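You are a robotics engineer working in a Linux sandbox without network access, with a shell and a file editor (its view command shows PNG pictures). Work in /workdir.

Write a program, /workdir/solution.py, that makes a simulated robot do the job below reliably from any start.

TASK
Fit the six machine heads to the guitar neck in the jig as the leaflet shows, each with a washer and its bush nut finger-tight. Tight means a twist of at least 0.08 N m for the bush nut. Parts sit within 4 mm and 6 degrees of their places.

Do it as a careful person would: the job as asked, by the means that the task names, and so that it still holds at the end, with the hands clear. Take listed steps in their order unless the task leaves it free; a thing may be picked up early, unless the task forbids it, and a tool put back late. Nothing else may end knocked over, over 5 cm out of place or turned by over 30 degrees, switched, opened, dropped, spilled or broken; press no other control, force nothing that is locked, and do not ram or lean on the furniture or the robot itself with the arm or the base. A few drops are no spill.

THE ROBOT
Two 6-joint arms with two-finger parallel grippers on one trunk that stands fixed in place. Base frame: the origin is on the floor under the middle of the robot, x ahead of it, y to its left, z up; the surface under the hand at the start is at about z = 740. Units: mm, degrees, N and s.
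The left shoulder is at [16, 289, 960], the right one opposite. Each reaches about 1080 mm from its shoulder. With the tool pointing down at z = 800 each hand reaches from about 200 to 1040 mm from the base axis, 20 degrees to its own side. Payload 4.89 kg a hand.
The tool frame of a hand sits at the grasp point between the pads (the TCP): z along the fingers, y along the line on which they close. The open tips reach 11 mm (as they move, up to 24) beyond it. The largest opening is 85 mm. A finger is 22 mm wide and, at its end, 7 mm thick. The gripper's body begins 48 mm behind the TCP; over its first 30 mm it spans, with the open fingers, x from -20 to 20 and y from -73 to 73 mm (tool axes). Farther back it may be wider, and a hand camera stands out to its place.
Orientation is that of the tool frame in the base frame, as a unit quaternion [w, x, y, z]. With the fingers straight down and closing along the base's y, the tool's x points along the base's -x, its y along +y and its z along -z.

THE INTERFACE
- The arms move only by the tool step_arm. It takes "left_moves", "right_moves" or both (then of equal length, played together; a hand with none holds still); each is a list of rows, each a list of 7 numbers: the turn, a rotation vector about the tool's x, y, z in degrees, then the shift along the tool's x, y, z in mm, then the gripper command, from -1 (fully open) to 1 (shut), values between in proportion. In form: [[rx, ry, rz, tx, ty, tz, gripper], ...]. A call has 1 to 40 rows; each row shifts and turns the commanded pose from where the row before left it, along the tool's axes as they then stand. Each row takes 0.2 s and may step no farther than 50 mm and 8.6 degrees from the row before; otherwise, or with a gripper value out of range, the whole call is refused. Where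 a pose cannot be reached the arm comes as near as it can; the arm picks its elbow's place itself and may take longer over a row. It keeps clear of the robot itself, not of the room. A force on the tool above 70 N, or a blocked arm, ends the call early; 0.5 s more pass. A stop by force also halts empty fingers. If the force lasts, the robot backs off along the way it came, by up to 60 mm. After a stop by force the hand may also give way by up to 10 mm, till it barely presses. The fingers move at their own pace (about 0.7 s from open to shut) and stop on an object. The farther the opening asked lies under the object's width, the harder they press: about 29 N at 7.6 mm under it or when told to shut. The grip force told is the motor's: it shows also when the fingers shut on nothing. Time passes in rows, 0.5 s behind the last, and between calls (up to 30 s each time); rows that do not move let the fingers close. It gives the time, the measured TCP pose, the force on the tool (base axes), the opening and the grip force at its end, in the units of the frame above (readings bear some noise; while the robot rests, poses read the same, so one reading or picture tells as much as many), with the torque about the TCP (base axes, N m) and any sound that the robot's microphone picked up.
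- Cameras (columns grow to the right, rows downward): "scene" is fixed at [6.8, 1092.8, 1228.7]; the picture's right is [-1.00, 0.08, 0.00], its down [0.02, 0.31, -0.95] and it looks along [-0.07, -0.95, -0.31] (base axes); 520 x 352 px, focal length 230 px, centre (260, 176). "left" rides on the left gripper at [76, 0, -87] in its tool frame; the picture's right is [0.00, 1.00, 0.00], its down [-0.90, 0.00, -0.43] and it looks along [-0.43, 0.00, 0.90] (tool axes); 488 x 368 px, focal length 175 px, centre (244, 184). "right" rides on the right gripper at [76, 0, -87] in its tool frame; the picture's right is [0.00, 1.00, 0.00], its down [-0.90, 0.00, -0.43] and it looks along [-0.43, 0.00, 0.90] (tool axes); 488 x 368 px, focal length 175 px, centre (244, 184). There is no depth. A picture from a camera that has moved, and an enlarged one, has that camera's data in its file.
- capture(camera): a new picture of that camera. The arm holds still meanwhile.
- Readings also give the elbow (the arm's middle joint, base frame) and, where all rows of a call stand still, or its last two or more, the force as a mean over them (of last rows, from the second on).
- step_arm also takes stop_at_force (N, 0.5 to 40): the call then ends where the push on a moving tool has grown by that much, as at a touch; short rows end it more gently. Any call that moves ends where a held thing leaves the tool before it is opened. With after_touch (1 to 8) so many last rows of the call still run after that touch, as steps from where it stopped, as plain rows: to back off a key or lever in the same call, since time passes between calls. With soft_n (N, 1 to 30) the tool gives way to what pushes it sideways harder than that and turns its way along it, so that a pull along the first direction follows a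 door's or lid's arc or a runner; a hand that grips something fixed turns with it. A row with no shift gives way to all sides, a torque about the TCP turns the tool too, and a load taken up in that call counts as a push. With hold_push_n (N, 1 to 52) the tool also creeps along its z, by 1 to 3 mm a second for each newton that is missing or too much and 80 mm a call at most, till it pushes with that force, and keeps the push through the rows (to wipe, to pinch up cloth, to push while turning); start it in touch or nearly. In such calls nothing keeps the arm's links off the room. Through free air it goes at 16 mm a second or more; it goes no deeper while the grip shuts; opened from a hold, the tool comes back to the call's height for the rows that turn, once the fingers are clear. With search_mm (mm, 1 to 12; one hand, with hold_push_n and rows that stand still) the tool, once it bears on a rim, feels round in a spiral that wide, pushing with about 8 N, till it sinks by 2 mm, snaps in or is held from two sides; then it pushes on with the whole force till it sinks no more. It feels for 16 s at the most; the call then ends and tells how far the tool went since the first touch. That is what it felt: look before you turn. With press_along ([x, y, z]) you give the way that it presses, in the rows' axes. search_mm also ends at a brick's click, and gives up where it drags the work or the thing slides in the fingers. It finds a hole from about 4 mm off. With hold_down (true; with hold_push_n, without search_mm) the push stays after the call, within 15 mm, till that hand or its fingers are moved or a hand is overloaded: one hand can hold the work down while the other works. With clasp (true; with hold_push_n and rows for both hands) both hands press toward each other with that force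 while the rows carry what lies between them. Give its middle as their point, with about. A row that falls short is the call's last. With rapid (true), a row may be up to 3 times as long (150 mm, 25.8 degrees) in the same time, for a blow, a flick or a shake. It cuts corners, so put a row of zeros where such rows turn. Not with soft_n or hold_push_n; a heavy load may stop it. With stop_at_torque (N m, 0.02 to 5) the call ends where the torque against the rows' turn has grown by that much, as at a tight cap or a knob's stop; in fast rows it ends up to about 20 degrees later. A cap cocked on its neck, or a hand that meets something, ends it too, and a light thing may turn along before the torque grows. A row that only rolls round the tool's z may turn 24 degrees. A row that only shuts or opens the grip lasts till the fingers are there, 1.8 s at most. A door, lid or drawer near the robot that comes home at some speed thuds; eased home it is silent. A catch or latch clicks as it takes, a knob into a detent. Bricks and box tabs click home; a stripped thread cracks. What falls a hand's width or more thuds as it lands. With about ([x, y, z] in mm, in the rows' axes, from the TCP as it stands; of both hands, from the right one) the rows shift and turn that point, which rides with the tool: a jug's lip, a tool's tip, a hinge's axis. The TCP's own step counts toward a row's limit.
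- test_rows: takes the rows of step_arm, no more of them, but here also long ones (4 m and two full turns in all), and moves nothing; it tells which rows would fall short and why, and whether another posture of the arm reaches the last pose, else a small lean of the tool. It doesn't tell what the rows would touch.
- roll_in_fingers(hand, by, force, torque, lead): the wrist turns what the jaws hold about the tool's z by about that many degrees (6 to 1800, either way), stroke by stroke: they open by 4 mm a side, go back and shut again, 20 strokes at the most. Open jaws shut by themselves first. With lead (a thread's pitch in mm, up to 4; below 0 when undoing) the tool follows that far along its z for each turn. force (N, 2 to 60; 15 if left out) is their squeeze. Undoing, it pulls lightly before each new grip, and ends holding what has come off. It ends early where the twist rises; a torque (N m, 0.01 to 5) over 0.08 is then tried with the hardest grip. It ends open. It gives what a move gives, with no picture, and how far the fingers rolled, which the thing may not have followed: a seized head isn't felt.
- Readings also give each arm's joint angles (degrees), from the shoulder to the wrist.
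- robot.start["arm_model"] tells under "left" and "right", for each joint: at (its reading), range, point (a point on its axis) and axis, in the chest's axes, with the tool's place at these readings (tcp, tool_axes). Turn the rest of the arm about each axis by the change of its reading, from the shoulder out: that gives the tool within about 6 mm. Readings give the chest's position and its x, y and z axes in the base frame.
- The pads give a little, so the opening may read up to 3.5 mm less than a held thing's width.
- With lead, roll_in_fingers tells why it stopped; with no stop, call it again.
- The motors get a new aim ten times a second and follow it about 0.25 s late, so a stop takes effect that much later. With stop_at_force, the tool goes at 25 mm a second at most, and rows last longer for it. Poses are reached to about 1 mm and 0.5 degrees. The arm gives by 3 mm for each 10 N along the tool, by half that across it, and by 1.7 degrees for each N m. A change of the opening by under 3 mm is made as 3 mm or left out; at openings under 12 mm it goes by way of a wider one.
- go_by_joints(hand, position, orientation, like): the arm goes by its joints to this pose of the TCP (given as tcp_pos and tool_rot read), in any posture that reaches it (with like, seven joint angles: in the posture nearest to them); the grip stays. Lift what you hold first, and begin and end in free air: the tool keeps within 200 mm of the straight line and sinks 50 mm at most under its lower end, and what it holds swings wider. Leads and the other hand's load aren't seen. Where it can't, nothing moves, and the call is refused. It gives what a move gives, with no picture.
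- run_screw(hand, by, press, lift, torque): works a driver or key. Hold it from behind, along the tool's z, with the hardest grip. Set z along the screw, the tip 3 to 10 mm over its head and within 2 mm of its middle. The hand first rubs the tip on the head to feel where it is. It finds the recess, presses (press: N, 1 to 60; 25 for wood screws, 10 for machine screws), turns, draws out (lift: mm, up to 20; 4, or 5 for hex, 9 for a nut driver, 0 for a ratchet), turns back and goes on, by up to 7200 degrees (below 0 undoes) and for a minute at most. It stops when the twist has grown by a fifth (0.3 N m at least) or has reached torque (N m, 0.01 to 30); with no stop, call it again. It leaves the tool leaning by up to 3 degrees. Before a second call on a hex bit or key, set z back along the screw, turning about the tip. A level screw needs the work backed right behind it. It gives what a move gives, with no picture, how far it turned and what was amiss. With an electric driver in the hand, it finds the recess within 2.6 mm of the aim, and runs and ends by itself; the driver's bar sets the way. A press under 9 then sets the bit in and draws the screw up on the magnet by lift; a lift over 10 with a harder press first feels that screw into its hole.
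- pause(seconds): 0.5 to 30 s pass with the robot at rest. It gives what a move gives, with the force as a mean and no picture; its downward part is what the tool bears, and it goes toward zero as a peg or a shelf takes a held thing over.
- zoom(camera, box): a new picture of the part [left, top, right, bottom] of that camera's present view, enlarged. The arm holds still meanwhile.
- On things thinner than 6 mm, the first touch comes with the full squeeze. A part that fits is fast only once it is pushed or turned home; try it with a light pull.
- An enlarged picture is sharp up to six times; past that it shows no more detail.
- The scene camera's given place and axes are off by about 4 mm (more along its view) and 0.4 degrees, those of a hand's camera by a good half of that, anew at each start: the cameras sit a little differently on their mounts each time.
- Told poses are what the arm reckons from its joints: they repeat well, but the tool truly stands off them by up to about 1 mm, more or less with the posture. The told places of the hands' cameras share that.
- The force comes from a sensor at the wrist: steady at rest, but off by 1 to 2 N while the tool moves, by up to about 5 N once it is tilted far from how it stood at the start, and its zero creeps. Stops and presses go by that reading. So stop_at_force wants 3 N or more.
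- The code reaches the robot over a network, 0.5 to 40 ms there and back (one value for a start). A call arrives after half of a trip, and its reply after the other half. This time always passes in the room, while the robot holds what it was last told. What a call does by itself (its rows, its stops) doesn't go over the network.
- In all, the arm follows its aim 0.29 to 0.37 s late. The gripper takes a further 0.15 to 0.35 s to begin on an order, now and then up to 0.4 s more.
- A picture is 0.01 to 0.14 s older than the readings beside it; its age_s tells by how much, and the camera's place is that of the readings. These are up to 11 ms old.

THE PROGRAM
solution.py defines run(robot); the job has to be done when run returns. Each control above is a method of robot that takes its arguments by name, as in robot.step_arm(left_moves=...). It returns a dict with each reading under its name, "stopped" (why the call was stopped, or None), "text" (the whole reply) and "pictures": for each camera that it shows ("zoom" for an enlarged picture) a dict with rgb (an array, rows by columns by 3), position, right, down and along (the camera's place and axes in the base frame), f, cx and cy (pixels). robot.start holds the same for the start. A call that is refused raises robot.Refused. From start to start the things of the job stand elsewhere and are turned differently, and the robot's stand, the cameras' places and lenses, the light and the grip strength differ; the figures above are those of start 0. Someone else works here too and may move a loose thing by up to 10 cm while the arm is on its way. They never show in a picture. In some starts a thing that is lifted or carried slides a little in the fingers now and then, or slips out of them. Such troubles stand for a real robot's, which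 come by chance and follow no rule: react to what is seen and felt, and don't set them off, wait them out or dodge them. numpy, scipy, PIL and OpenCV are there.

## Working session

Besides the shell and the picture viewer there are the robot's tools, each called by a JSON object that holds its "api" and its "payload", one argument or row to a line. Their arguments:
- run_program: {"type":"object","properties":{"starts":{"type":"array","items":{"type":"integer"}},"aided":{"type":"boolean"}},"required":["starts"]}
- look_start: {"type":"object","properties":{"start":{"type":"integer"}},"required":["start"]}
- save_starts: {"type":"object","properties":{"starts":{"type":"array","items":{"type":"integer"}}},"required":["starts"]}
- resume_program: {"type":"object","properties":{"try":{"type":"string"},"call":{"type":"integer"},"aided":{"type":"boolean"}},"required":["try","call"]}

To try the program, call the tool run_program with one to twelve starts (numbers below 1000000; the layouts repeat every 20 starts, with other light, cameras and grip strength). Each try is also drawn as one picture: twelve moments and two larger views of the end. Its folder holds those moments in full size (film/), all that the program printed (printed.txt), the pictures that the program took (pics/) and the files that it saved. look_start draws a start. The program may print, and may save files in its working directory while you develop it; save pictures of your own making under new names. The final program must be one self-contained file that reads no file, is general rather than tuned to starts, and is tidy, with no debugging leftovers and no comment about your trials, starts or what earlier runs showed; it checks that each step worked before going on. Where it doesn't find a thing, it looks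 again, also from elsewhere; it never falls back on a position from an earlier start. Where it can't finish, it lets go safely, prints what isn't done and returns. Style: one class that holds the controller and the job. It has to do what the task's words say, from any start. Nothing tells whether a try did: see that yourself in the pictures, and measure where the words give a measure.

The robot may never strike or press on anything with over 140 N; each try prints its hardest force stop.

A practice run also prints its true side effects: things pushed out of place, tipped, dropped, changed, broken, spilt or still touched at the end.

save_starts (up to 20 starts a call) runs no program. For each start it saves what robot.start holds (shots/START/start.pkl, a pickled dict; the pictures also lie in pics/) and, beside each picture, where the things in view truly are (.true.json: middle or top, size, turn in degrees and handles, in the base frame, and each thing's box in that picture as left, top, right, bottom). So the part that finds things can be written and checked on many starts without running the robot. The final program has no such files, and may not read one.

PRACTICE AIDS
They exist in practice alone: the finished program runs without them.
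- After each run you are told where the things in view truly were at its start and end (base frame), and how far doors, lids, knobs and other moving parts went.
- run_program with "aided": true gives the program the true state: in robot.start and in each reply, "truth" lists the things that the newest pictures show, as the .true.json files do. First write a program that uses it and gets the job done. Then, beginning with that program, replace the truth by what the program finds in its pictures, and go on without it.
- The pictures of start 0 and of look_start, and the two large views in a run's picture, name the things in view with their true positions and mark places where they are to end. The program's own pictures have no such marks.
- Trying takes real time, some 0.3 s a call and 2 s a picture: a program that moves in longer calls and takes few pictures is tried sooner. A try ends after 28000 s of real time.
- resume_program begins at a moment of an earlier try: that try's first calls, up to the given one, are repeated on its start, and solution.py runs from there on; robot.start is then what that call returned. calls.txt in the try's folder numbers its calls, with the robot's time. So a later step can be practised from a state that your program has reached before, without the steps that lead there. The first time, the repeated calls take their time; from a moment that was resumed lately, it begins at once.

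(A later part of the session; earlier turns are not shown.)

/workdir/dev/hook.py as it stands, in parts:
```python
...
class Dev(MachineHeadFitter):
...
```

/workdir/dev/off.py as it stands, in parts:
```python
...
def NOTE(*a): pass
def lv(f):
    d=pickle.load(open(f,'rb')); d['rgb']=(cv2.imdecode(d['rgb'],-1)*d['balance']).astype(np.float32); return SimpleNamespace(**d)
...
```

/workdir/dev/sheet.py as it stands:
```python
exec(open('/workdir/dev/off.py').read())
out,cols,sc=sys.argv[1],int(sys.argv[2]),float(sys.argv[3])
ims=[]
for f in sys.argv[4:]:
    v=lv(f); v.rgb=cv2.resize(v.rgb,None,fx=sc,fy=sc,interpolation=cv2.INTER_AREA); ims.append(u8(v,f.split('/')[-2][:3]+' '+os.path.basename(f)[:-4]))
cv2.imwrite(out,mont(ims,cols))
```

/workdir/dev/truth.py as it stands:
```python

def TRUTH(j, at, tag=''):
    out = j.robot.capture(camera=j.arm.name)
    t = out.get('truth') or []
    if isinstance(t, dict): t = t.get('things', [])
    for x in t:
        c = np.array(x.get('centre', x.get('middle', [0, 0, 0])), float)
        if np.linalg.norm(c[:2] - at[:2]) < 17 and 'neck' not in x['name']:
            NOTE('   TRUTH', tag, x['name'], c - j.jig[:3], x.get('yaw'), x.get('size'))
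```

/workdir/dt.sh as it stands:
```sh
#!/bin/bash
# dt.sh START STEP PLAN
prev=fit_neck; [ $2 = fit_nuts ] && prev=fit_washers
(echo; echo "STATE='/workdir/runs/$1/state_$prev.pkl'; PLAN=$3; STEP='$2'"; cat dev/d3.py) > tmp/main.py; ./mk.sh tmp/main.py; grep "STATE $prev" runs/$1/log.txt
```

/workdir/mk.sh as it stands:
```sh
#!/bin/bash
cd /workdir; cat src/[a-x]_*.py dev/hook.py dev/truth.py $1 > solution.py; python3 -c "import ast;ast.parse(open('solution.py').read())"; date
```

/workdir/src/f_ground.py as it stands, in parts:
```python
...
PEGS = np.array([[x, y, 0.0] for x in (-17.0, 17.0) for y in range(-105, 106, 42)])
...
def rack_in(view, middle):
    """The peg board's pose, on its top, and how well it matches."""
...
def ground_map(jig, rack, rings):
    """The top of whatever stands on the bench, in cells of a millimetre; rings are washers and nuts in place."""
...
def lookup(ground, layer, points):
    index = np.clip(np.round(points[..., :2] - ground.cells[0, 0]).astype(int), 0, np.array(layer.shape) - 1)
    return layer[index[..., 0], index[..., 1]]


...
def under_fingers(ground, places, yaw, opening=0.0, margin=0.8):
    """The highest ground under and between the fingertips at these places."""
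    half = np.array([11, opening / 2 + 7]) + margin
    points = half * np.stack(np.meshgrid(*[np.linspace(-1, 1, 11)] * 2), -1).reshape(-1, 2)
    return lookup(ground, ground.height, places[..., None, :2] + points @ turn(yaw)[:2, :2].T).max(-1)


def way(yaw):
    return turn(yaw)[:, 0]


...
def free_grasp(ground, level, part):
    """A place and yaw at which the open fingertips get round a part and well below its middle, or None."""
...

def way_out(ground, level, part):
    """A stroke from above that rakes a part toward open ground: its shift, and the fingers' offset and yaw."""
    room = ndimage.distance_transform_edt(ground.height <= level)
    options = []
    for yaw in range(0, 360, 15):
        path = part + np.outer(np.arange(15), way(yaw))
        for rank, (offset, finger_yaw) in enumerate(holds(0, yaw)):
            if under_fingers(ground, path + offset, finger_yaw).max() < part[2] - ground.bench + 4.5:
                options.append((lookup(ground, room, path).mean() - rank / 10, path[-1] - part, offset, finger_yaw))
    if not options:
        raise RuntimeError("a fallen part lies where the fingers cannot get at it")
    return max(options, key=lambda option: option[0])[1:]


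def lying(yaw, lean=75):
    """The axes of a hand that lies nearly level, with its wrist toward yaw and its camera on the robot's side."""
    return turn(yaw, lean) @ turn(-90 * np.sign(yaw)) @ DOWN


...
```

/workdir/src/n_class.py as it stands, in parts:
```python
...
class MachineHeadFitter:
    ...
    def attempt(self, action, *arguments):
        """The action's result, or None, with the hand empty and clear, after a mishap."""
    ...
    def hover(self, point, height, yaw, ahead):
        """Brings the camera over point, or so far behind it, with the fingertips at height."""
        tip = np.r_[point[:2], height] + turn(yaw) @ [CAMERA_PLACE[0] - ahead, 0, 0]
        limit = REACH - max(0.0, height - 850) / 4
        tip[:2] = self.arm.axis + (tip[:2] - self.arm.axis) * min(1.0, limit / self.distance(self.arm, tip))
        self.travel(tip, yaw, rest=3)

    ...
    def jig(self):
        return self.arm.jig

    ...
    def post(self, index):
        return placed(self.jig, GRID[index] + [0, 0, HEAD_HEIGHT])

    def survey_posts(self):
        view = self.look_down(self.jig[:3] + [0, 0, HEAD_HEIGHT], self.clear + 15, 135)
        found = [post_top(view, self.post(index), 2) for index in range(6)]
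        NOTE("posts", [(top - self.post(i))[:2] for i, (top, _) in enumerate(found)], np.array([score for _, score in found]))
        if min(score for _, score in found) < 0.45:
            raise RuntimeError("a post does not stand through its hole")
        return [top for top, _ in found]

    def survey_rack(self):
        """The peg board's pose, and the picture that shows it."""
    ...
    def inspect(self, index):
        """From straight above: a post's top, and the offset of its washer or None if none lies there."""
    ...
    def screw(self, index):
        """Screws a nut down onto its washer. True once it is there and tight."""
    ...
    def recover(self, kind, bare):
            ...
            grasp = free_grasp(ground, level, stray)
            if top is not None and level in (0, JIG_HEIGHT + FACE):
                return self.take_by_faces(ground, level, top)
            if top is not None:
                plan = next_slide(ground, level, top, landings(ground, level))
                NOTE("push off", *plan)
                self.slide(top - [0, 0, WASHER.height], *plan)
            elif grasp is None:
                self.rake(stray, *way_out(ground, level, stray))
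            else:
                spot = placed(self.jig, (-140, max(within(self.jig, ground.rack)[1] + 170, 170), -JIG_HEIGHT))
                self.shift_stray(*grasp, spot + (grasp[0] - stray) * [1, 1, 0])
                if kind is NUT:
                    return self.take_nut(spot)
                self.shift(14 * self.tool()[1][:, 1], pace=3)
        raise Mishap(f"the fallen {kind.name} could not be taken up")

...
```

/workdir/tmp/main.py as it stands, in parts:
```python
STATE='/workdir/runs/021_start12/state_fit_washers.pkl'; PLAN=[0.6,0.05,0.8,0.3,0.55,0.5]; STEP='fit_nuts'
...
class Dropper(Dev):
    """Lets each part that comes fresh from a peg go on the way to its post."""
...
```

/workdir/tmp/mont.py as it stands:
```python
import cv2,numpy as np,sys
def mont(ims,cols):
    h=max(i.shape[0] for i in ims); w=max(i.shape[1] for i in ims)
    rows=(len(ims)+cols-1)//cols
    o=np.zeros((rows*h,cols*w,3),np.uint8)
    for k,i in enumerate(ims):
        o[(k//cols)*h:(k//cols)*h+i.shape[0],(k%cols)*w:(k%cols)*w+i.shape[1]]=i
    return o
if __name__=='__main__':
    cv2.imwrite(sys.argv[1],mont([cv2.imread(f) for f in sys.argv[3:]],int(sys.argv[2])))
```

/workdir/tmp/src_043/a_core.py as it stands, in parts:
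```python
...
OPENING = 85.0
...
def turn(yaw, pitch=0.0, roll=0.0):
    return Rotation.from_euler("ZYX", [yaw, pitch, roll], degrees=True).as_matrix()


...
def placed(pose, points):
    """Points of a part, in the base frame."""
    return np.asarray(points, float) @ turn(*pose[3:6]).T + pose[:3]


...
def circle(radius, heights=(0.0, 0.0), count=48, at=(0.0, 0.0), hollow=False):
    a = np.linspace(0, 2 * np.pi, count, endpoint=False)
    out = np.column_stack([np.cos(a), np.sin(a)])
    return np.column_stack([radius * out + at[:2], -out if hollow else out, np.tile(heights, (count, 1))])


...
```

{"api": "resume_program", "payload": {
  "try": "021_start12",
  "call": 234
}}

```text
start 12: the program ran to its end; ended at 1069 s after 463 calls; force stops 0; side effects: none; picture: runs/046_start12/film.png
truly, at the start (base frame, mm): guitar neck middle [740.0, -253.0, 779.0], turned -91.0 degrees; machine head middle [480.0, -122.0, 759.0], turned 72.0 degrees; machine head middle [443.0, -196.0, 759.0], turned 94.0 degrees; washer middle [458.0, 107.0, 757.0], turned -98.0 degrees; machine head middle [488.0, -242.0, 759.0], turned 86.0 degrees; washer middle [453.0, 66.0, 757.0], turned -98.0 degrees; machine head middle [454.0, -303.0, 759.0], turned 101.0 degrees; washer middle [447.0, 24.0, 757.0], turned -98.0 degrees; machine head middle [453.0, -367.0, 759.0], turned -111.0 degrees; washer middle [442.0, -17.0, 757.0], turned -98.0 degrees; machine head middle [451.0, -464.0, 759.0], turned 150.0 degrees; washer middle [436.0, -59.0, 757.0], turned -98.0 degrees; bush nut middle [498.0, 145.0, 753.0], turned -98.0 degrees; bush nut middle [492.0, 103.0, 753.0], turned -98.0 degrees; bush nut middle [487.0, 61.0, 753.0], turned -98.0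 degrees; bush nut middle [481.0, 20.0, 753.0], turned -98.0 degrees
truly, at the end (base frame, mm): guitar neck middle [597.0, -180.0, 777.0], turned -90.0 degrees; machine head middle [637.0, 12.0, 771.0], turned -90.0 degrees; washer middle [571.0, 14.0, 778.0], turned -97.0 degrees; machine head middle [557.0, 101.0, 771.0], turned 90.0 degrees; washer middle [571.0, 57.0, 778.0], turned -97.0 degrees; machine head middle [557.0, 15.0, 771.0], turned 90.0 degrees; washer middle [571.0, 99.0, 778.0], turned -98.0 degrees; machine head middle [557.0, 58.0, 771.0], turned 90.0 degrees; washer middle [623.0, 13.0, 778.0], turned -94.0 degrees; machine head middle [636.0, 98.0, 771.0], turned -90.0 degrees; washer middle [622.0, 57.0, 778.0], turned -99.0 degrees; machine head middle [636.0, 56.0, 771.0], turned -90.0 degrees; washer middle [623.0, 100.0, 778.0], turned -99.0 degrees; bush nut middle [571.0, 13.0, 782.0], turned -29.0 degrees; bush nut middle [623.0, 13.0, 782.0], turned 90.0 degrees; peg board middle [465.0, 42.0, 749.0], turned -97.0 degrees
[377.4 #253] DROP bush nut [-35.26 -22.21  52.16]
[377.4 #253] MISHAP place_nut the held thing left the tool [-14.92  -0.31  52.2 ] 18.5
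[409.5 #282] STRAY bush nut [-48.69 -36.85  17.25] 12.0
[452.5 #306] PLACED 0 34.87 0.81
[494.9 #331] DROP bush nut [-108.99  -72.02   51.63]
[494.9 #331] MISHAP place_nut the held thing left the tool [-84.17 -59.37  51.8 ] 18.5
[525.9 #358] STRAY bush nut [-110.03  -73.      5.  ] 8.0
[567.8 #379] PLACED 1 34.72 0.81
[585.1 #390] DROP bush nut [ -2.06 -41.79  52.04]
[585.1 #390] MISHAP place_nut the held thing left the tool [ 26.19 -42.96  51.8 ] 18.5
[613.5 #415] STRAY bush nut [  9.57 -26.02  31.25] 36.8
[741.5 #475] PLACED 2 34.88 0.79
[758.4 #487] DROP bush nut [-86.46  14.84  51.79]
[758.4 #487] MISHAP place_nut the held thing left the tool [-62.77  25.93  51.5 ] 18.5
[783.5 #510] STRAY bush nut [-102.      7.64    4.5 ] 8.0
[821.5 #532] PLACED 3 34.95 0.84
[838.0 #543] DROP bush nut [-59.66  19.84  52.26]
[838.0 #543] MISHAP place_nut the held thing left the tool [-37.08   6.09  51.  ] 18.5
[860.7 #564] STRAY bush nut [-72.83  28.    -4.  ] 0.0
[889.0 #584] STRAY bush nut [-72.6   28.13  -3.  ] 0.0
[929.7 #606] PLACED 4 35.03 0.84
[946.8 #617] DROP bush nut [-60.13  16.07  52.05]
[946.8 #617] MISHAP place_nut the held thing left the tool [-46.73  -7.42  52.1 ] 18.5
[981.6 #650] STRAY bush nut [-128.26   52.06    2.25] 8.0
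[1069.2 #697] PLACED 5 34.8 0.84
```

```bash
cd /workdir && grep -vE "\] (nut|inspect|rack|sighted|close|survey|MISHAP place_nut the held) " runs/046_start12/log.txt | sed 's/np.float64//g' | cut -c1-200; ./dt.sh 021_start13 fit_nuts "[0.4,0.5,0.45,0.7,0.35,0.6]"
```

```text
[377.4 #253] DROP bush nut [-35.26 -22.21  52.16]
[409.5 #282] STRAY bush nut [-48.69 -36.85  17.25] 12.0
[414.1 #284] stray reached [ 0.12  0.03 -0.25]
[415.7 #285] stray gripped 10.9
[429.6 #291] rest upright [-140.23  168.71  -12.     -0.08   -0.      0.  ] [(0.97), (0.65), (0.47)]
[441.9 #298] held [-0. -0.  0.] 0.91 11.2
[446.9 #304] STOP step_arm stopped in row 1 (left hand): it sank and bears again, or is held from two sides; the commanded pose is now the measured one
[446.9 #304] TEXT step_arm the left tool went since the first touch: [0.4, 0.0, -11.5]
[450.6 #304] searched [ 0.35  0.07 -3.08]
[452.5 #306] PLACED 0 34.87 0.81
[494.9 #331] DROP bush nut [-108.99  -72.02   51.63]
[525.9 #358] STRAY bush nut [-110.03  -73.      5.  ] 8.0
[530.5 #360] stray reached [ 0.34 -0.19 -0.1 ]
[531.7 #361] stray gripped 12.5
[545.8 #367] rest upright [-139.83  170.31  -12.    -21.08   -0.      0.  ] [(0.97), (0.63), (0.48)]
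[561.7 #374] held [-0.3  -0.15  0.  ] 0.91 11.2
[567.8 #379] PLACED 1 34.72 0.81
[585.1 #390] DROP bush nut [ -2.06 -41.79  52.04]
[613.5 #415] STRAY bush nut [  9.57 -26.02  31.25] 36.8
[619.3 #417] stray reached [0.09 0.5  0.1 ]
[620.8 #418] stray gripped 9.6
[635.6 #424] rest on its side [-143.13  168.81  -12.    197.92   -0.      0.  ] [(0.29), (0.31), (0.85)]
[669.8 #436] rest on its side [-138.13  168.61  -12.    347.92   -0.      0.  ] [(0.39), (0.35), (0.87)]
[689.7 #447] rest on its side [-140.03  170.51  -12.      5.92   -0.      0.  ] [(0.36), (0.35), (0.88)]
[700.0 #453] roll [0.42 0.54 1.05] 12.9
[706.5 #456] rolled [0.12 0.31 8.  ] 12.9
[712.7 #461] rest upright [-146.23  170.51  -12.    -30.08   -0.      0.  ] [(0.98), (0.62), (0.51)]
[731.5 #468] held [-0.07  0.23 -0.  ] 0.9 10.9
[735.5 #473] STOP step_arm stopped in row 1 (left hand): it sank and bears again, or is held from two sides; the commanded pose is now the measured one
[735.5 #473] TEXT step_arm the left tool went since the first touch: [-0.2, 0.8, -12.4]
[740.2 #473] searched [ 0.09  0.21 -2.58]
[741.5 #475] PLACED 2 34.88 0.79
[758.4 #487] DROP bush nut [-86.46  14.84  51.79]
[783.5 #510] STRAY bush nut [-102.      7.64    4.5 ] 8.0
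[789.8 #514] stray reached [0.25 0.15 0.4 ]
[791.0 #515] stray gripped 12.5
[804.0 #521] rest upright [-140.73  169.51  -12.     -0.08   -0.      0.  ] [(0.97), (0.64), (0.47)]
[816.2 #528] held [-0.3  -0.07  0.  ] 0.92 10.9
[821.5 #532] PLACED 3 34.95 0.84
[838.0 #543] DROP bush nut [-59.66  19.84  52.26]
[860.7 #564] STRAY bush nut [-72.83  28.    -4.  ] 0.0
[889.0 #584] STRAY bush nut [-72.6   28.13  -3.  ] 0.0
[893.4 #586] stray reached [ 0.13 -0.3   0.1 ]
[894.6 #587] stray gripped 12.5
[907.3 #593] rest upright [-140.43  169.51  -12.    -18.08   -0.      0.  ] [(0.97), (0.62), (0.48)]
[922.0 #600] held [-0.15 -0.    0.  ] 0.94 10.9
[929.7 #606] PLACED 4 35.03 0.84
[946.8 #617] DROP bush nut [-60.13  16.07  52.05]
[981.6 #650] STRAY bush nut [-128.26   52.06    2.25] 8.0
[985.6 #652] stray reached [ 0.18 -0.17  0.2 ]
[986.9 #653] stray gripped 13.2
[999.0 #659] rest on its side [-138.53  169.01  -12.    323.92   -0.      0.  ] [(0.32), (0.35), (0.88)]
[1020.5 #670] rest on its side [-141.33  169.81  -12.     -0.08   -0.      0.  ] [(0.38), (0.35), (0.92)]
[1031.9 #677] roll [-0.02 -0.32  1.23] 12.9
[1038.5 #680] rolled [-0.67  0.13  7.52] 12.9
[1045.2 #685] rest upright [-147.93  169.81  -12.    -30.08   -0.      0.  ] [(0.98), (0.63), (0.49)]
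[1063.2 #692] held [-0.07 -0.    0.  ] 0.94 11.2
[1069.2 #697] PLACED 5 34.8 0.84
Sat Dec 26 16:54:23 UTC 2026
[393.8 #250] STATE fit_washers
```

{"api": "resume_program", "payload": {
  "try": "021_start13",
  "call": 250
}}

```text
start 13: the program ran to its end; ended at 810 s after 271 calls; force stops 0; side effects: none; picture: runs/047_start13/film.png
truly, at the start (base frame, mm): guitar neck middle [685.0, 15.0, 779.0], turned -92.0 degrees; machine head middle [440.0, -31.0, 759.0], turned -147.0 degrees; washer middle [417.0, 337.0, 757.0], turned -98.0 degrees; washer middle [412.0, 295.0, 757.0], turned -98.0 degrees; machine head middle [429.0, -90.0, 759.0], turned 94.0 degrees; washer middle [406.0, 254.0, 757.0], turned -98.0 degrees; machine head middle [430.0, -195.0, 759.0], turned 84.0 degrees; washer middle [401.0, 212.0, 757.0], turned -98.0 degrees; machine head middle [435.0, -263.0, 759.0], turned 119.0 degrees; washer middle [395.0, 170.0, 757.0], turned -98.0 degrees; machine head middle [411.0, -343.0, 759.0], turned 40.0 degrees; washer middle [390.0, 129.0, 757.0], turned -98.0 degrees; bush nut middle [451.0, 333.0, 753.0], turned -98.0 degrees; bush nut middle [446.0, 291.0, 753.0], turned -98.0 degrees; bush nut middle [440.0, 249.0, 753.0], turned -98.0 degrees; bush nut middle [434.0, 208.0, 753.0], turned -98.0 degrees
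truly, at the end (base frame, mm): guitar neck middle [548.0, -31.0, 777.0], turned -90.0 degrees; washer middle [521.0, 163.0, 778.0], turned -98.0 degrees; washer middle [522.0, 207.0, 778.0], turned -95.0 degrees; machine head middle [508.0, 208.0, 771.0], turned 90.0 degrees; machine head middle [508.0, 165.0, 771.0], turned 90.0 degrees; bush nut middle [501.0, 187.0, 758.0], turned 134.0 degrees; peg board middle [420.0, 231.0, 749.0], turned -98.0 degrees; neck stand middle [684.0, 7.0, 753.0], turned -92.0 degrees; white parts box lid flap middle [552.0, 465.0, 741.0], turned to 0.0 degrees (shut 90.0, open 0.0); leaflet middle [853.0, 104.0, 873.0], turned -91.0 degrees; white parts box right lid wing middle [450.0, 559.0, 741.0], turned to 0.0 degrees (shut 90.0, open 0.0); white parts box lid middle [552.0, 562.0, 741.0], turned to 0.0 degrees (shut 90.0, open 0.0); white parts box left lid wing middle [654.0, 559.0, 741.0], turned to 0.0 degrees (shut 90.0, open 0.0)
truly, parts that move: white parts box lid flap turns from 90 (shut) to 0 (open) degrees: 0 at the start, 0 to 0 on the way, 0 at the end; white parts box left lid wing turns from 90 (shut) to 0 (open) degrees: 0 at the start, 0 to 0 on the way, 0 at the end; white parts box lid turns from 90 (shut) to 0 (open) degrees: 0 at the start, 0 to 0 on the way, 0 at the end; white parts box right lid wing turns from 90 (shut) to 0 (open) degrees: 0 at the start, 0 to 0 on the way, 0 at the end; white parts box back wall turns from 90 (shut) to 0 (open) degrees: -0 at the start, -0 to -0 on the way, -0 at the end; white parts box left back ear turns from 90 (shut) to 0 (open) degrees: 0 at the start, 0 to 0 on the way, 0 at the end; white parts box right back ear turns from 90 (shut) to 0 (open) degrees: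 0 at the start, 0 to 0 on the way, 0 at the end; white parts box right side turns from 90 (shut) to 0 (open) degrees: -0 at the start, -0 to -0 on the way, -0 at the end
[422.3 #269] DROP bush nut [-65.74 -34.32  52.  ]
[422.3 #269] MISHAP place_nut the held thing left the tool [-42.14 -15.39  51.6 ] 17.2
[456.1 #298] STRAY bush nut [-83.97 -49.05  -3.  ] 0.0
[499.1 #319] PLACED 0 34.8 0.82
[535.9 #344] DROP bush nut [-45.59 -20.43  52.25]
[535.9 #344] MISHAP place_nut the held thing left the tool [-17.23 -12.74  51.7 ] 18.5
[566.5 #371] STRAY bush nut [-76.79  32.62  -7.5 ] 0.0
[712.4 #445] PLACED 1 34.8 0.81
[729.6 #456] DROP bush nut [-56.74 -16.86  52.06]
[729.6 #456] MISHAP place_nut the held thing left the tool [-28.73 -25.65  52.2 ] 18.5
[781.1 #496] DROP bush nut [-10.06 -19.78  51.89]
[781.1 #496] MISHAP place_nut the held thing left the tool [ 14.01 -34.84  51.8 ] 18.5
[810.2 #521] STRAY bush nut [-45.82 -20.42   3.75] 12.0
[810.2 #521] ENDED a fallen part lies where the fingers cannot get at it
```

```bash
cd /workdir && grep -vE "\] (nut|inspect|rack|survey|MISHAP place_nut the held) " runs/047_start13/log.txt | sed 's/np.float64//g' | cut -c1-220; python3 dev/sheet.py tmp/s1.png 3 1 runs/047_start13/v4{71,73,75,77,79,81}_sight* runs/047_start13/v5{17,19,21}_sight* 2>&1 | tail -1; ls runs/047_start13 | grep -E "v4[6-9].*sight"
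```

```text
[422.3 #269] DROP bush nut [-65.74 -34.32  52.  ]
[449.5 #292] sighted [(1.08, array([-84.1, -49.2,  -3.8])), (0.52, array([-122.5,  -42.5,  -12.2]))]
[456.1 #298] close [(1.01, array([-84. , -49.1,  -3. ]))]
[456.1 #298] STRAY bush nut [-83.97 -49.05  -3.  ] 0.0
[461.3 #300] stray reached [0.19 0.56 0.2 ]
[462.8 #301] stray gripped 12.3
[477.2 #307] rest upright [-138.71  193.72  -12.    -15.06   -0.      0.  ] [(0.97), (0.6), (0.47)]
[492.7 #314] held [0.   0.07 0.  ] 0.91 11.2
[499.1 #319] PLACED 0 34.8 0.82
[535.9 #344] DROP bush nut [-45.59 -20.43  52.25]
[560.5 #365] sighted [(0.99, array([-77.6,  32.5,  -6.8]))]
[566.5 #371] close [(1.1, array([-76.8,  32.6,  -7.5]))]
[566.5 #371] STRAY bush nut [-76.79  32.62  -7.5 ] 0.0
[571.0 #373] stray reached [ 0.31  0.13 -0.1 ]
[572.5 #374] stray gripped 13.3
[586.2 #380] rest on its side [-140.81  193.11  -12.     35.94   -0.      0.  ] [(0.35), (0.35), (0.74)]
[608.6 #391] rest on its side [-140.91  193.81  -12.      5.94   -0.      0.  ] [(0.33), (0.35), (0.75)]
[621.0 #398] roll [-0.4  -0.21  1.19] 12.7
[622.3 #400] TEXT step_arm left hand out of reach, approached as far as the arm can: row 13 (row 13: the arm would meet the robot's body; short by 2.0 mm and 3.0 degrees)
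[628.5 #401] rolled [ 0.18 -0.25  8.64] 12.7
[635.4 #406] rest on its side [-138.91  203.21  -12.     59.94   -0.      0.  ] [(0.33), (0.37), (0.89)]
[659.8 #417] rest on its side [-140.51  194.71  -12.     -0.06   -0.      0.  ] [(0.4), (0.32), (0.93)]
[673.0 #424] roll [-0.15 -0.35  1.01] 12.7
[680.7 #427] rolled [ 0.47  0.35 10.9 ] 12.7
[687.0 #432] rest upright [-145.81  195.01  -12.     26.94   -0.      0.  ] [(0.98), (0.61), (0.5)]
[705.1 #439] held [ 0.15  0.07 -0.  ] 0.89 11.2
[712.4 #445] PLACED 1 34.8 0.81
[729.6 #456] DROP bush nut [-56.74 -16.86  52.06]
[752.0 #475] sighted [(0.37, array([-109.1,   47.4,  -11.2])), (0.31, array([-102.3,   91.8,   -5.5]))]
[781.1 #496] DROP bush nut [-10.06 -19.78  51.89]
[803.7 #515] sighted [(0.79, array([-47.7, -21.1,   6.5]))]
[810.2 #521] close [(0.91, array([-45.8, -20.4,   3.8]))]
[810.2 #521] STRAY bush nut [-45.82 -20.42   3.75] 12.0
[810.2 #521] ENDED a fallen part lies where the fingers cannot get at it
FileNotFoundError: [Errno 2] No such file or directory: 'runs/047_start13/v477_sight*'
v471_sight.pkl
v473_sight.pkl
v475_sight.pkl
```

```bash
cd /workdir && python3 dev/sheet.py tmp/s1.png 3 1 runs/047_start13/v4{71,73,75}_sight* runs/047_start13/v5{11,13,15,17,19,21}_sight* 2>&1 | tail -1
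```

```text
(no output)
```

View /workdir/tmp/s1.png

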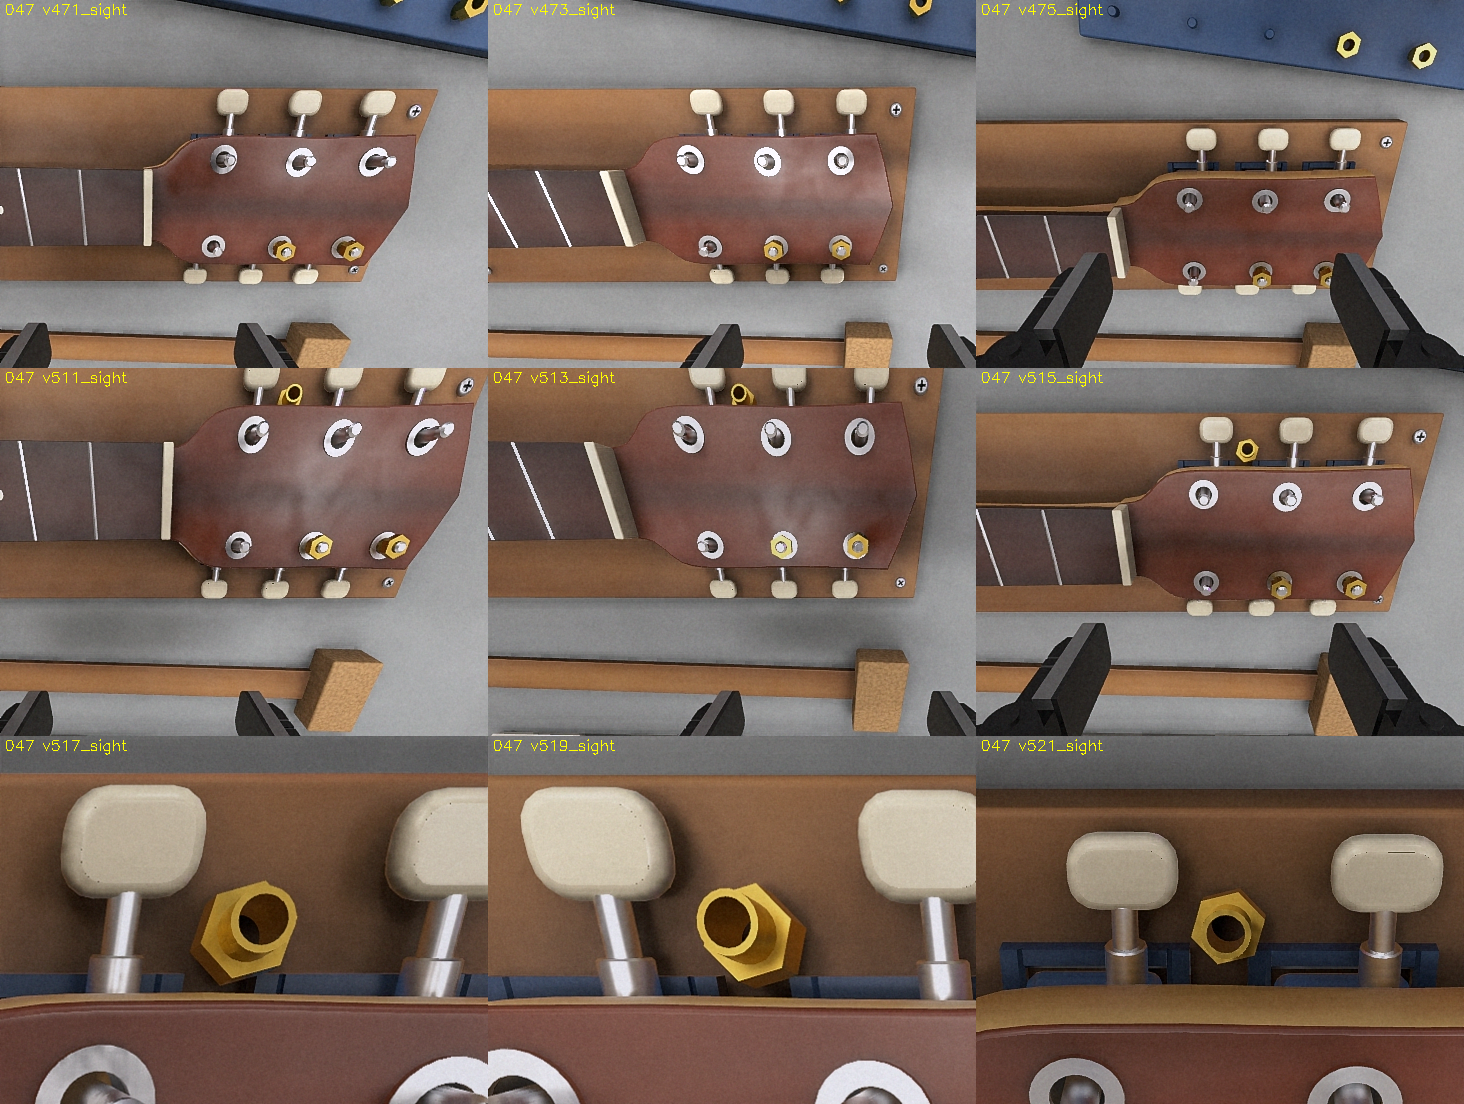

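```bash
cd /workdir && cat > dev/q1.py <<'EOF'

def run(robot):
    j = Dev(robot, STATE); j.arm = j.left; j.arm.opening = OPENING
    seen = {}
    for x, y, h in ((-100, 0, 200), (-60, -200, 200), (-60, 200, 200), (100, 0, 200)):
        j.hover(placed(j.jig, (x, y, 0)), j.jig[2] + h, 0, 0)
        for cam in ('left', 'scene'):
            out = j.robot.capture(camera=cam); t = out.get('truth') or []
            for o in (t.get('things', []) if isinstance(t, dict) else t):
                if o['name'] in ('bush nut', 'washer'): seen[(o['name'], *np.round(np.array(o['centre']) / 3))] = o
    for o in seen.values(): print(o['name'], np.array(o['centre']) - j.jig[:3], o.get('tilt'))
EOF
(echo; echo "STATE='/workdir/runs/021_start13/state_fit_washers.pkl'"; cat dev/q1.py) > tmp/main.py; ./mk.sh tmp/main.py
```

```text
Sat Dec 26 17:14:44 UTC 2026
```

{"api": "resume_program", "payload": {
  "try": "047_start13",
  "call": 474,
  "aided": true
}}

```text
start 13: the program ran to its end; ended at 757 s after 12 calls; force stops 0; side effects: none; picture: runs/048_start13/film.png
truly, at the start (base frame, mm): guitar neck middle [685.0, 15.0, 779.0], turned -92.0 degrees; machine head middle [440.0, -31.0, 759.0], turned -147.0 degrees; washer middle [417.0, 337.0, 757.0], turned -98.0 degrees; washer middle [412.0, 295.0, 757.0], turned -98.0 degrees; machine head middle [429.0, -90.0, 759.0], turned 94.0 degrees; washer middle [406.0, 254.0, 757.0], turned -98.0 degrees; machine head middle [430.0, -195.0, 759.0], turned 84.0 degrees; washer middle [401.0, 212.0, 757.0], turned -98.0 degrees; machine head middle [435.0, -263.0, 759.0], turned 119.0 degrees; washer middle [395.0, 170.0, 757.0], turned -98.0 degrees; machine head middle [411.0, -343.0,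 759.0], turned 40.0 degrees; washer middle [390.0, 129.0, 757.0], turned -98.0 degrees; bush nut middle [451.0, 333.0, 753.0], turned -98.0 degrees; bush nut middle [446.0, 291.0, 753.0], turned -98.0 degrees; bush nut middle [440.0, 249.0, 753.0], turned -98.0 degrees; bush nut middle [434.0, 208.0, 753.0], turned -98.0 degrees
truly, at the end (base frame, mm): guitar neck middle [547.0, -30.0, 777.0], turned -90.0 degrees; machine head middle [586.0, 248.0, 771.0], turned -90.0 degrees; machine head middle [586.0, 162.0, 771.0], turned -90.0 degrees; washer middle [573.0, 163.0, 778.0], turned -100.0 degrees; washer middle [573.0, 207.0, 778.0], turned -104.0 degrees; machine head middle [587.0, 205.0, 771.0], turned -90.0 degrees; washer middle [573.0, 249.0, 778.0], turned -99.0 degrees; bush nut middle [573.0, 249.0, 782.0], turned -90.0 degrees; leaflet middle [853.0, 104.0, 873.0], turned -91.0 degrees; neck stand middle [684.0, 7.0, 753.0], turned -92.0 degrees; peg board middle [420.0, 231.0, 749.0], turned -98.0 degrees; white parts box lid flap middle [552.0, 465.0, 741.0], turned to 0.0 degrees (shut 90.0, open 0.0); white parts box left lid wing middle [654.0, 559.0, 741.0], turned to 0.0 degrees (shut 90.0, open 0.0)
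truly, parts that move: white parts box lid flap turns from 90 (shut) to 0 (open) degrees: 0 at the start, 0 to 0 on the way, 0 at the end; white parts box right lid wing turns from 90 (shut) to 0 (open) degrees: 0 at the start, 0 to 0 on the way, 0 at the end; white parts box lid turns from 90 (shut) to 0 (open) degrees: 0 at the start, 0 to 0 on the way, 0 at the end; white parts box left lid wing turns from 90 (shut) to 0 (open) degrees: 0 at the start, 0 to 0 on the way, 0 at the end
washer [-27.09 -43.55  26.1 ] 0
washer [-25.09   0.45  26.1 ] 0
washer [-26.09  42.45  26.1 ] 0
washer [25.91  0.45 26.1 ] 0
bush nut [-96.09 126.45   1.1 ] 0
bush nut [-101.09   84.45    1.1 ] 0
bush nut [-107.09   42.45    1.1 ] 0
bush nut [-113.09    1.45    1.1 ] 0
bush nut [-71.09 117.45  -5.9 ] 90
washer [ 25.91 -43.55  26.1 ] 0
washer [25.91 42.45 26.1 ] 0
bush nut [25.91 42.45 30.1 ] 0
```

```bash
cd /workdir && python3 - <<'EOF'
p='src/f_ground.py'; s=open(p).read()
a=s.index('def way_out'); b=s.index('def lying')
s=s[:a]+'''def way_out(ground, level, part, height):
    """A stroke from above that rakes a part toward open ground: its shift, and the fingers' offset and yaw."""
    room = ndimage.distance_transform_edt(ground.height <= level)
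    offsets = np.array([[x, y, 0.0] for x in range(-9, 10, 3) for y in range(-6, 7, 2)])
    options = []
    for yaw in ground.jig[3] + np.arange(0, 360, 15):
        path = part + np.outer(np.arange(15), way(yaw))
        for finger_yaw in ground.jig[3] + np.array([0, 90]):
            for offset in offsets @ turn(finger_yaw).T:
                if under_fingers(ground, path + offset, finger_yaw).max() < level + height:
                    merit = lookup(ground, room, path).mean() - np.linalg.norm(offset) / 4
                    options.append((merit, path[-1] - part, offset, finger_yaw))
    if not options:
        raise RuntimeError("a fallen part lies where the fingers cannot get at it")
    return max(options, key=lambda option: option[0])[1:]


'''+s[b:]
open(p,'w').write(s)
p='src/n_class.py'; s=open(p).read()
s=s.replace("way_out(ground, level, stray))","way_out(ground, level, stray, kind.height))")
s=s.replace("(-140, max(within","(-115, max(within")
open(p,'w').write(s)
EOF
cat > dev/d4.py <<'EOF'
exec_main = None
EOF
python3 - <<'EOF'
s=open('/workdir/dev/d3.py').read()
s=s[:s.index('def run(robot)')]+'''def run(robot):
    j = Dropper(robot, STATE); j.plan = list(PLAN); j.stock = []; j.arm = j.left; j.arm.opening = OPENING
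    j.astray = None if AT is None else j.jig[:3] + AT
    bare = list(BARE)
    try:
        for _ in range(ROUNDS):
            if STEP == 'fit_nuts':
                ok = j.attempt(j.place_nut, bare[0], bare)
                if ok and j.screw(bare[0]): bare.pop(0); j.astray = None
            else:
                tops = [j.post(i) for i in range(6)]
                served = j.attempt(j.place_washer, bare, j.survey_posts())
                for i in bare[:] if served is None else [served]:
                    if j.inspect(i)[1] is not None: bare.remove(i); j.astray = None
    except (RuntimeError, Mishap) as e: NOTE('ENDED', e)
    except Exception:
        import traceback; traceback.print_exc()
'''
open('/workdir/dev/d4.py','w').write(s)
EOF
cat > dr.sh <<'EOF'
#!/bin/bash
# dr.sh START STEP PLAN AT BARE ROUNDS  (resume in the middle of a drop test)
prev=fit_neck; [ $2 = fit_nuts ] && prev=fit_washers
(echo; echo "STATE='/workdir/runs/$1/state_$prev.pkl'; PLAN=$3; STEP='$2'; AT=$4; BARE=$5; ROUNDS=$6"; cat dev/d4.py) > tmp/main.py; ./mk.sh tmp/main.py
EOF
chmod +x dr.sh; ./dr.sh 021_start13 fit_nuts "[0.5,0.55]" "np.array([-45,-20,0.])" "[2,3,4,5]" 7
```

```text
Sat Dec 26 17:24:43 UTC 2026
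```

{"api": "resume_program", "payload": {
  "try": "047_start13",
  "call": 520
}}

```text
start 13: the program ran to its end; ended at 1206 s after 251 calls; force stops 0; side effects: none; picture: runs/049_start13/film.png
truly, at the start (base frame, mm): guitar neck middle [685.0, 15.0, 779.0], turned -92.0 degrees; machine head middle [440.0, -31.0, 759.0], turned -147.0 degrees; washer middle [417.0, 337.0, 757.0], turned -98.0 degrees; washer middle [412.0, 295.0, 757.0], turned -98.0 degrees; machine head middle [429.0, -90.0, 759.0], turned 94.0 degrees; washer middle [406.0, 254.0, 757.0], turned -98.0 degrees; machine head middle [430.0, -195.0, 759.0], turned 84.0 degrees; washer middle [401.0, 212.0, 757.0], turned -98.0 degrees; machine head middle [435.0, -263.0, 759.0], turned 119.0 degrees; washer middle [395.0, 170.0, 757.0], turned -98.0 degrees; machine head middle [411.0, -343.0, 759.0], turned 40.0 degrees; washer middle [390.0, 129.0, 757.0], turned -98.0 degrees; bush nut middle [451.0, 333.0, 753.0], turned -98.0 degrees; bush nut middle [446.0, 291.0, 753.0], turned -98.0 degrees; bush nut middle [440.0, 249.0, 753.0], turned -98.0 degrees; bush nut middle [434.0, 208.0, 753.0], turned -98.0 degrees
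truly, at the end (base frame, mm): guitar neck middle [547.0, -31.0, 777.0], turned -90.0 degrees; machine head middle [586.0, 248.0, 771.0], turned -90.0 degrees; washer middle [520.0, 163.0, 778.0], turned -98.0 degrees; machine head middle [586.0, 162.0, 771.0], turned -90.0 degrees; washer middle [521.0, 207.0, 778.0], turned -95.0 degrees; machine head middle [507.0, 251.0, 771.0], turned 90.0 degrees; washer middle [521.0, 249.0, 778.0], turned -98.0 degrees; machine head middle [507.0, 208.0, 771.0], turned 90.0 degrees; washer middle [573.0, 163.0, 778.0], turned -100.0 degrees; machine head middle [507.0, 165.0, 771.0], turned 90.0 degrees; washer middle [572.0, 207.0, 778.0], turned -104.0 degrees; machine head middle [586.0, 205.0, 771.0], turned -90.0 degrees; washer middle [572.0, 249.0, 778.0], turned -98.0 degrees; bush nut middle [442.0, 334.0, 753.0], turned -96.0 degrees; bush nut middle [438.0, 292.0, 753.0], turned -96.0 degrees; bush nut middle [521.0, 249.0, 782.0], turned -30.0 degrees
[839.6 #277] DROP bush nut [-43.14 -21.08  51.9 ]
[839.6 #277] MISHAP place_nut the held thing left the tool [-15.64 -30.39  52.2 ] 18.5
[858.9 #294] STRAY bush nut [-57.49 -16.89   9.5 ] 12.0
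[881.1 #311] STRAY bush nut [-86.29 -14.61 -10.25] 0.0
[998.6 #374] PLACED 2 34.73 0.81
[1015.3 #385] DROP bush nut [-66.21  42.64  52.  ]
[1015.3 #385] MISHAP place_nut the held thing left the tool [-38.77  42.46  52.1 ] 18.5
[1034.1 #402] STRAY bush nut [-70.24 117.32  -6.5 ] 0.0
[1064.8 #424] STRAY bush nut [-102.76   50.55   -2.5 ] 8.0
[1201.2 #497] PLACED 3 34.87 0.82
[1206.1 #501] ENDED plan done
```

```bash
cd /workdir && grep -vE "\] (nut|inspect|rack|survey|MISHAP place_nut the held) " runs/049_start13/log.txt | sed 's/np.float64//g' | cut -c1-220; head -5 runs/049_start13/calls.txt; sed -n 515,525p runs/049_start13/calls.txt
```

```text
[815.8 #260] sighted [(0.66, array([-103.8,   92.3,   -3.5])), (0.0, array([ 45.2,  79.4, -16. ]))]
[822.2 #266] close [(0.9, array([-100. ,   84.4,    2.2]))]
[839.6 #277] DROP bush nut [-43.14 -21.08  51.9 ]
[852.4 #288] sighted [(0.99, array([-57.3, -17. ,   8.8]))]
[858.9 #294] close [(0.92, array([-57.5, -16.9,   9.5]))]
[858.9 #294] STRAY bush nut [-57.49 -16.89   9.5 ] 12.0
[858.9 #294] rake [-13.53   3.61   0.  ] [0. 0. 0.] 0.06
[874.5 #305] sighted [(1.04, array([-86.8, -14.1,  -8.5]))]
[881.1 #311] close [(1.04, array([-86.3, -14.6, -10.2]))]
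[881.1 #311] STRAY bush nut [-86.29 -14.61 -10.25] 0.0
[888.7 #316] stray reached [0.3  0.57 0.1 ]
[890.0 #317] stray gripped 12.3
[903.9 #323] rest upside down [-115.41  194.81  -12.    -30.06   -0.      0.  ] [(0.78), (0.91), (0.46)]
[926.0 #334] rest upside down [-115.71  194.71  -12.     -0.06   -0.      0.  ] [(0.77), (0.93), (0.49)]
[937.6 #341] roll [1.   0.05 0.89] 10.8
[944.3 #344] rolled [ 0.37 -0.62  8.06] 10.8
[950.9 #349] rest on its side [-119.11  190.71  -12.    353.94   -0.      0.  ] [(0.35), (0.31), (0.86)]
[961.2 #355] roll [ 0.   -0.11  1.09] 12.7
[967.9 #358] rolled [-0.35  0.3   7.26] 12.7
[974.9 #363] rest upright [-125.51  192.51  -12.     26.94   -0.      0.  ] [(0.98), (0.62), (0.49)]
[993.3 #370] held [-0.22  0.08 -0.  ] 0.92 11.2
[998.6 #374] PLACED 2 34.73 0.81
[1015.3 #385] DROP bush nut [-66.21  42.64  52.  ]
[1027.7 #396] sighted [(1.04, array([-70.4, 116.5,  -4. ])), (1.02, array([-96.4,  49.4,  -1.5])), (0.14, array([ 31.2, -47.1,  29.8]))]
[1034.1 #402] close [(1.1, array([-70.2, 117.3,  -6.5])), (0.25, array([-88.3, 127.2, -10. ]))]
[1034.1 #402] STRAY bush nut [-70.24 117.32  -6.5 ] 0.0
[1058.0 #418] sighted [(1.06, array([-103.2,   50.4,   -0.8])), (1.02, array([-70.4, 117.3,  -5.5]))]
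[1064.8 #424] close [(0.97, array([-102.8,   50.5,   -2.5]))]
[1064.8 #424] STRAY bush nut [-102.76   50.55   -2.5 ] 8.0
[1069.7 #426] stray reached [ 0.13 -0.13 -0.2 ]
[1071.0 #427] stray gripped 11.2
[1084.8 #433] rest upside down [-115.51  194.11  -12.     26.94   -0.      0.  ] [(0.76), (0.9), (0.48)]
[1108.0 #446] rest upside down [-115.21  195.11  -12.     -0.06   -0.      0.  ] [(0.76), (0.93), (0.5)]
[1119.9 #452] roll [ 0.1  -0.34  1.09] 10.8
[1126.6 #455] rolled [-0.2   0.28  7.22] 10.8
[1133.2 #460] rest on its side [-122.61  198.11  -12.     11.94   -0.      0.  ] [(0.33), (0.37), (0.7)]
[1153.2 #471] rest on its side [-116.01  194.41  -12.     -0.06   -0.      0.  ] [(0.33), (0.33), (0.75)]
[1164.3 #477] roll [-0.01  0.51  1.08] 12.7
[1171.3 #480] rolled [-0.21 -0.47  5.7 ] 12.7
[1177.9 #485] rest upright [-119.41  194.21  -12.    -30.06   -0.      0.  ] [(0.97), (0.63), (0.49)]
[1194.9 #492] held [ 0.15  0.07 -0.  ] 0.91 10.8
[1201.2 #497] PLACED 3 34.87 0.82
[1206.1 #501] ENDED plan done
1 3.1 s step_arm
2 6.8 s step_arm
3 6.9 s capture
4 11.6 s step_arm
5 14.2 s step_arm
515 797.4 s zoom
516 799.3 s step_arm
517 799.4 s zoom
518 801.7 s step_arm
519 801.7 s zoom
520 803.8 s step_arm
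521 806.1 s step_arm
522 806.1 s zoom
523 808.7 s step_arm
524 808.8 s zoom
525 811.3 s step_arm
```

```bash
cd /workdir && cat > tmp/t11.py <<'EOF'
exec(open('/workdir/dev/off.py').read())
import time
v=lv(sorted(glob.glob('runs/047_start13/v*survey_rack.pkl'))[-1]); j=v.jig
rack,score=rack_in(v,placed(j,(-135,-10,-4))); g=ground_map(j,rack,placed(rack,PEGS[8:]))
t=time.time()
for x in (-44,-46,-50,-56):
    row=''
    for y in range(-70,75,3):
        p=placed(j,(x,y,5.5))
        if lookup(g,g.height,p[:2]+circle(4.)[:,:2]).max()>12: row+=' '; continue
        if free_grasp(g,12,p) is not None: row+='G'; continue
        try: way_out(g,12,p,9.5); row+='r'
        except RuntimeError: row+='X'
    print(x,row)
print(time.time()-t)
print(way_out(g,12,j[:3]+[-45.8,-20.4,3.8],9.5))
EOF
python3 tmp/t11.py; ./dt.sh 021_start12 fit_washers "[0.4,0.2,0.8]"; grep STATE runs/021_start12/log.txt
```

```text
-44 GGGrrrrr       rrrrrrr       rrrrrrrr       rrGGG
-46 GGGGrrr         rrrrrr        rrrrrr        rrGGG
-50 GGGGrrr         rrrrrr        rrrrrr         rGGG
-56 GGGGGGG         GGGGGG        GrrrrG         GGGG
24.596240282058716
(array([-12.132,   6.987,   0.   ]), array([-6.002,  1.993,  0.   ]), np.float64(0.06286401874196199))
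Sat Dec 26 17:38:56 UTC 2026
[214.7 #128] STATE fit_neck
[59.0 #31] STATE set_up
[179.5 #107] STATE fit_heads
[214.7 #128] STATE fit_neck
[349.1 #234] STATE fit_washers
[1091.8 #510] STATE fit_nuts
```

{"api": "resume_program", "payload": {
  "try": "021_start12",
  "call": 128
}}

```text
start 12: the program ran to its end; ended at 3182 s after 2293 calls; force stops 0; side effects: none; picture: runs/050_start12/film.png
truly, at the start (base frame, mm): guitar neck middle [740.0, -253.0, 779.0], turned -91.0 degrees; machine head middle [480.0, -122.0, 759.0], turned 72.0 degrees; machine head middle [443.0, -196.0, 759.0], turned 94.0 degrees; washer middle [458.0, 107.0, 757.0], turned -98.0 degrees; machine head middle [488.0, -242.0, 759.0], turned 86.0 degrees; washer middle [453.0, 66.0, 757.0], turned -98.0 degrees; machine head middle [454.0, -303.0, 759.0], turned 101.0 degrees; washer middle [447.0, 24.0, 757.0], turned -98.0 degrees; machine head middle [453.0, -367.0, 759.0], turned -111.0 degrees; washer middle [442.0, -17.0, 757.0], turned -98.0 degrees; machine head middle [451.0, -464.0, 759.0], turned 150.0 degrees; washer middle [436.0, -59.0, 757.0], turned -98.0 degrees; bush nut middle [498.0, 145.0, 753.0], turned -98.0 degrees; bush nut middle [492.0, 103.0, 753.0], turned -98.0 degrees; bush nut middle [487.0, 61.0, 753.0], turned -98.0 degrees; bush nut middle [481.0, 20.0, 753.0], turned -98.0 degrees
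truly, at the end (base frame, mm): guitar neck middle [597.0, -180.0, 777.0], turned -90.0 degrees; machine head middle [636.0, 12.0, 771.0], turned -90.0 degrees; machine head middle [557.0, 101.0, 771.0], turned 90.0 degrees; machine head middle [557.0, 15.0, 771.0], turned 90.0 degrees; washer middle [493.0, -112.0, 747.0], turned -9.0 degrees; bush nut middle [501.0, 180.0, 754.0], turned -141.0 degrees; bush nut middle [486.0, 146.0, 754.0], turned -106.0 degrees; bush nut middle [481.0, 102.0, 753.0], turned -104.0 degrees; bush nut middle [475.0, 64.0, 754.0], turned -140.0 degrees; bush nut middle [469.0, 19.0, 753.0], turned -153.0 degrees; bush nut middle [462.0, -22.0, 753.0], turned -77.0 degrees; peg board middle [461.0, 84.0, 750.0], turned -99.0 degrees; white parts box lid flap middle [602.0, 315.0, 741.0], turned to 0.0 degrees (shut 90.0, open 0.0); white parts box left lid wing middle [704.0, 409.0, 741.0], turned to 0.0 degrees (shut 90.0, open 0.0); white parts box lid middle [602.0, 413.0, 741.0], turned to 0.0 degrees (shut 90.0, open 0.0); leaflet middle [916.0, -113.0, 873.0], turned -91.0 degrees
truly, parts that move: white parts box lid flap turns from 90 (shut) to 0 (open) degrees: 0 at the start, 0 to 0 on the way, 0 at the end; white parts box left lid wing turns from 90 (shut) to 0 (open) degrees: 0 at the start, 0 to 0 on the way, 0 at the end; white parts box lid turns from 90 (shut) to 0 (open) degrees: 0 at the start, 0 to 0 on the way, 0 at the end
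5   -2.5 ] 8.0
[2413.0 #1806] STRAY washer [-130.17   17.36   -2.5 ] 8.0
[2449.5 #1835] STRAY washer [-129.9    17.34   -2.5 ] 8.0
[2468.9 #1850] MISHAP place_washer the fallen washer could not be taken up [-145.41   19.88    7.11] 0.0
[2500.1 #1877] STRAY washer [-130.11   17.24   -2.5 ] 8.0
[2538.6 #1908] STRAY washer [-130.     17.17   -2.75] 8.0
[2577.3 #1939] STRAY washer [-130.     17.31   -2.75] 8.0
[2615.6 #1969] STRAY washer [-129.96   17.27   -2.25] 8.0
[2652.6 #1997] STRAY washer [-114.15  113.35   -3.25] 8.0
[2703.8 #2037] STRAY washer [-139.68   17.57   -2.25] 8.0
[2710.2 #2041] MISHAP place_washer the ground is not at the height expected [-119.17   15.38    0.1 ] 0.0
[2741.2 #2068] STRAY washer [-139.61   17.09   -2.25] 8.0
[2779.2 #2096] STRAY washer [-141.68   19.85   -2.5 ] 8.0
[2814.6 #2121] STRAY washer [-126.48  117.37   -2.25] 8.0
[2821.3 #2126] MISHAP place_washer the ground is not at the height expected [-105.63  114.62    6.3 ] 0.0
[2852.9 #2153] STRAY washer [-143.56   21.9    -2.25] 8.0
[2859.7 #2157] MISHAP place_washer the ground is not at the height expected [-123.17   20.09    1.4 ] 0.0
[2890.9 #2184] STRAY washer [-143.37   22.01   -2.5 ] 8.0
[2897.3 #2188] MISHAP place_washer the ground is not at the height expected [-123.42   19.75    1.8 ] 0.0
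[2928.4 #2215] STRAY washer [-126.16  117.41   -2.25] 8.0
[2934.2 #2219] MISHAP place_washer the ground is not at the height expected [-106.51  114.19    6.2 ] 0.0
[2965.8 #2246] STRAY washer [-143.39   21.96   -2.25] 8.0
[2972.9 #2250] MISHAP place_washer the ground is not at the height expected [-123.37   18.88    2.1 ] 0.0
[3004.4 #2277] STRAY washer [-143.55   22.08   -1.75] 8.0
[3011.0 #2281] MISHAP place_washer the ground is not at the height expected [-122.68   19.33    1.6 ] 0.0
[3043.2 #2308] STRAY washer [-143.35   22.02   -2.25] 8.0
[3050.6 #2313] MISHAP place_washer the ground is not at the height expected [-123.57   19.33    1.7 ] 0.0
[3082.8 #2340] STRAY washer [-143.58   21.87   -2.25] 8.0
[3089.4 #2344] MISHAP place_washer the ground is not at the height expected [-123.18   19.39    1.8 ] 0.0
[3121.7 #2371] STRAY washer [-143.37   21.85   -2.  ] 8.0
[3128.3 #2375] MISHAP place_washer the ground is not at the height expected [-123.19   19.18    1.9 ] 0.0
[3160.3 #2402] STRAY washer [-143.27   22.     -2.25] 8.0
[3168.6 #2408] MISHAP place_washer the ground is not at the height expected [-123.27   19.08    1.7 ] 0.0
[3182.5 #2421] ENDED 6 washers are not on their posts
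```

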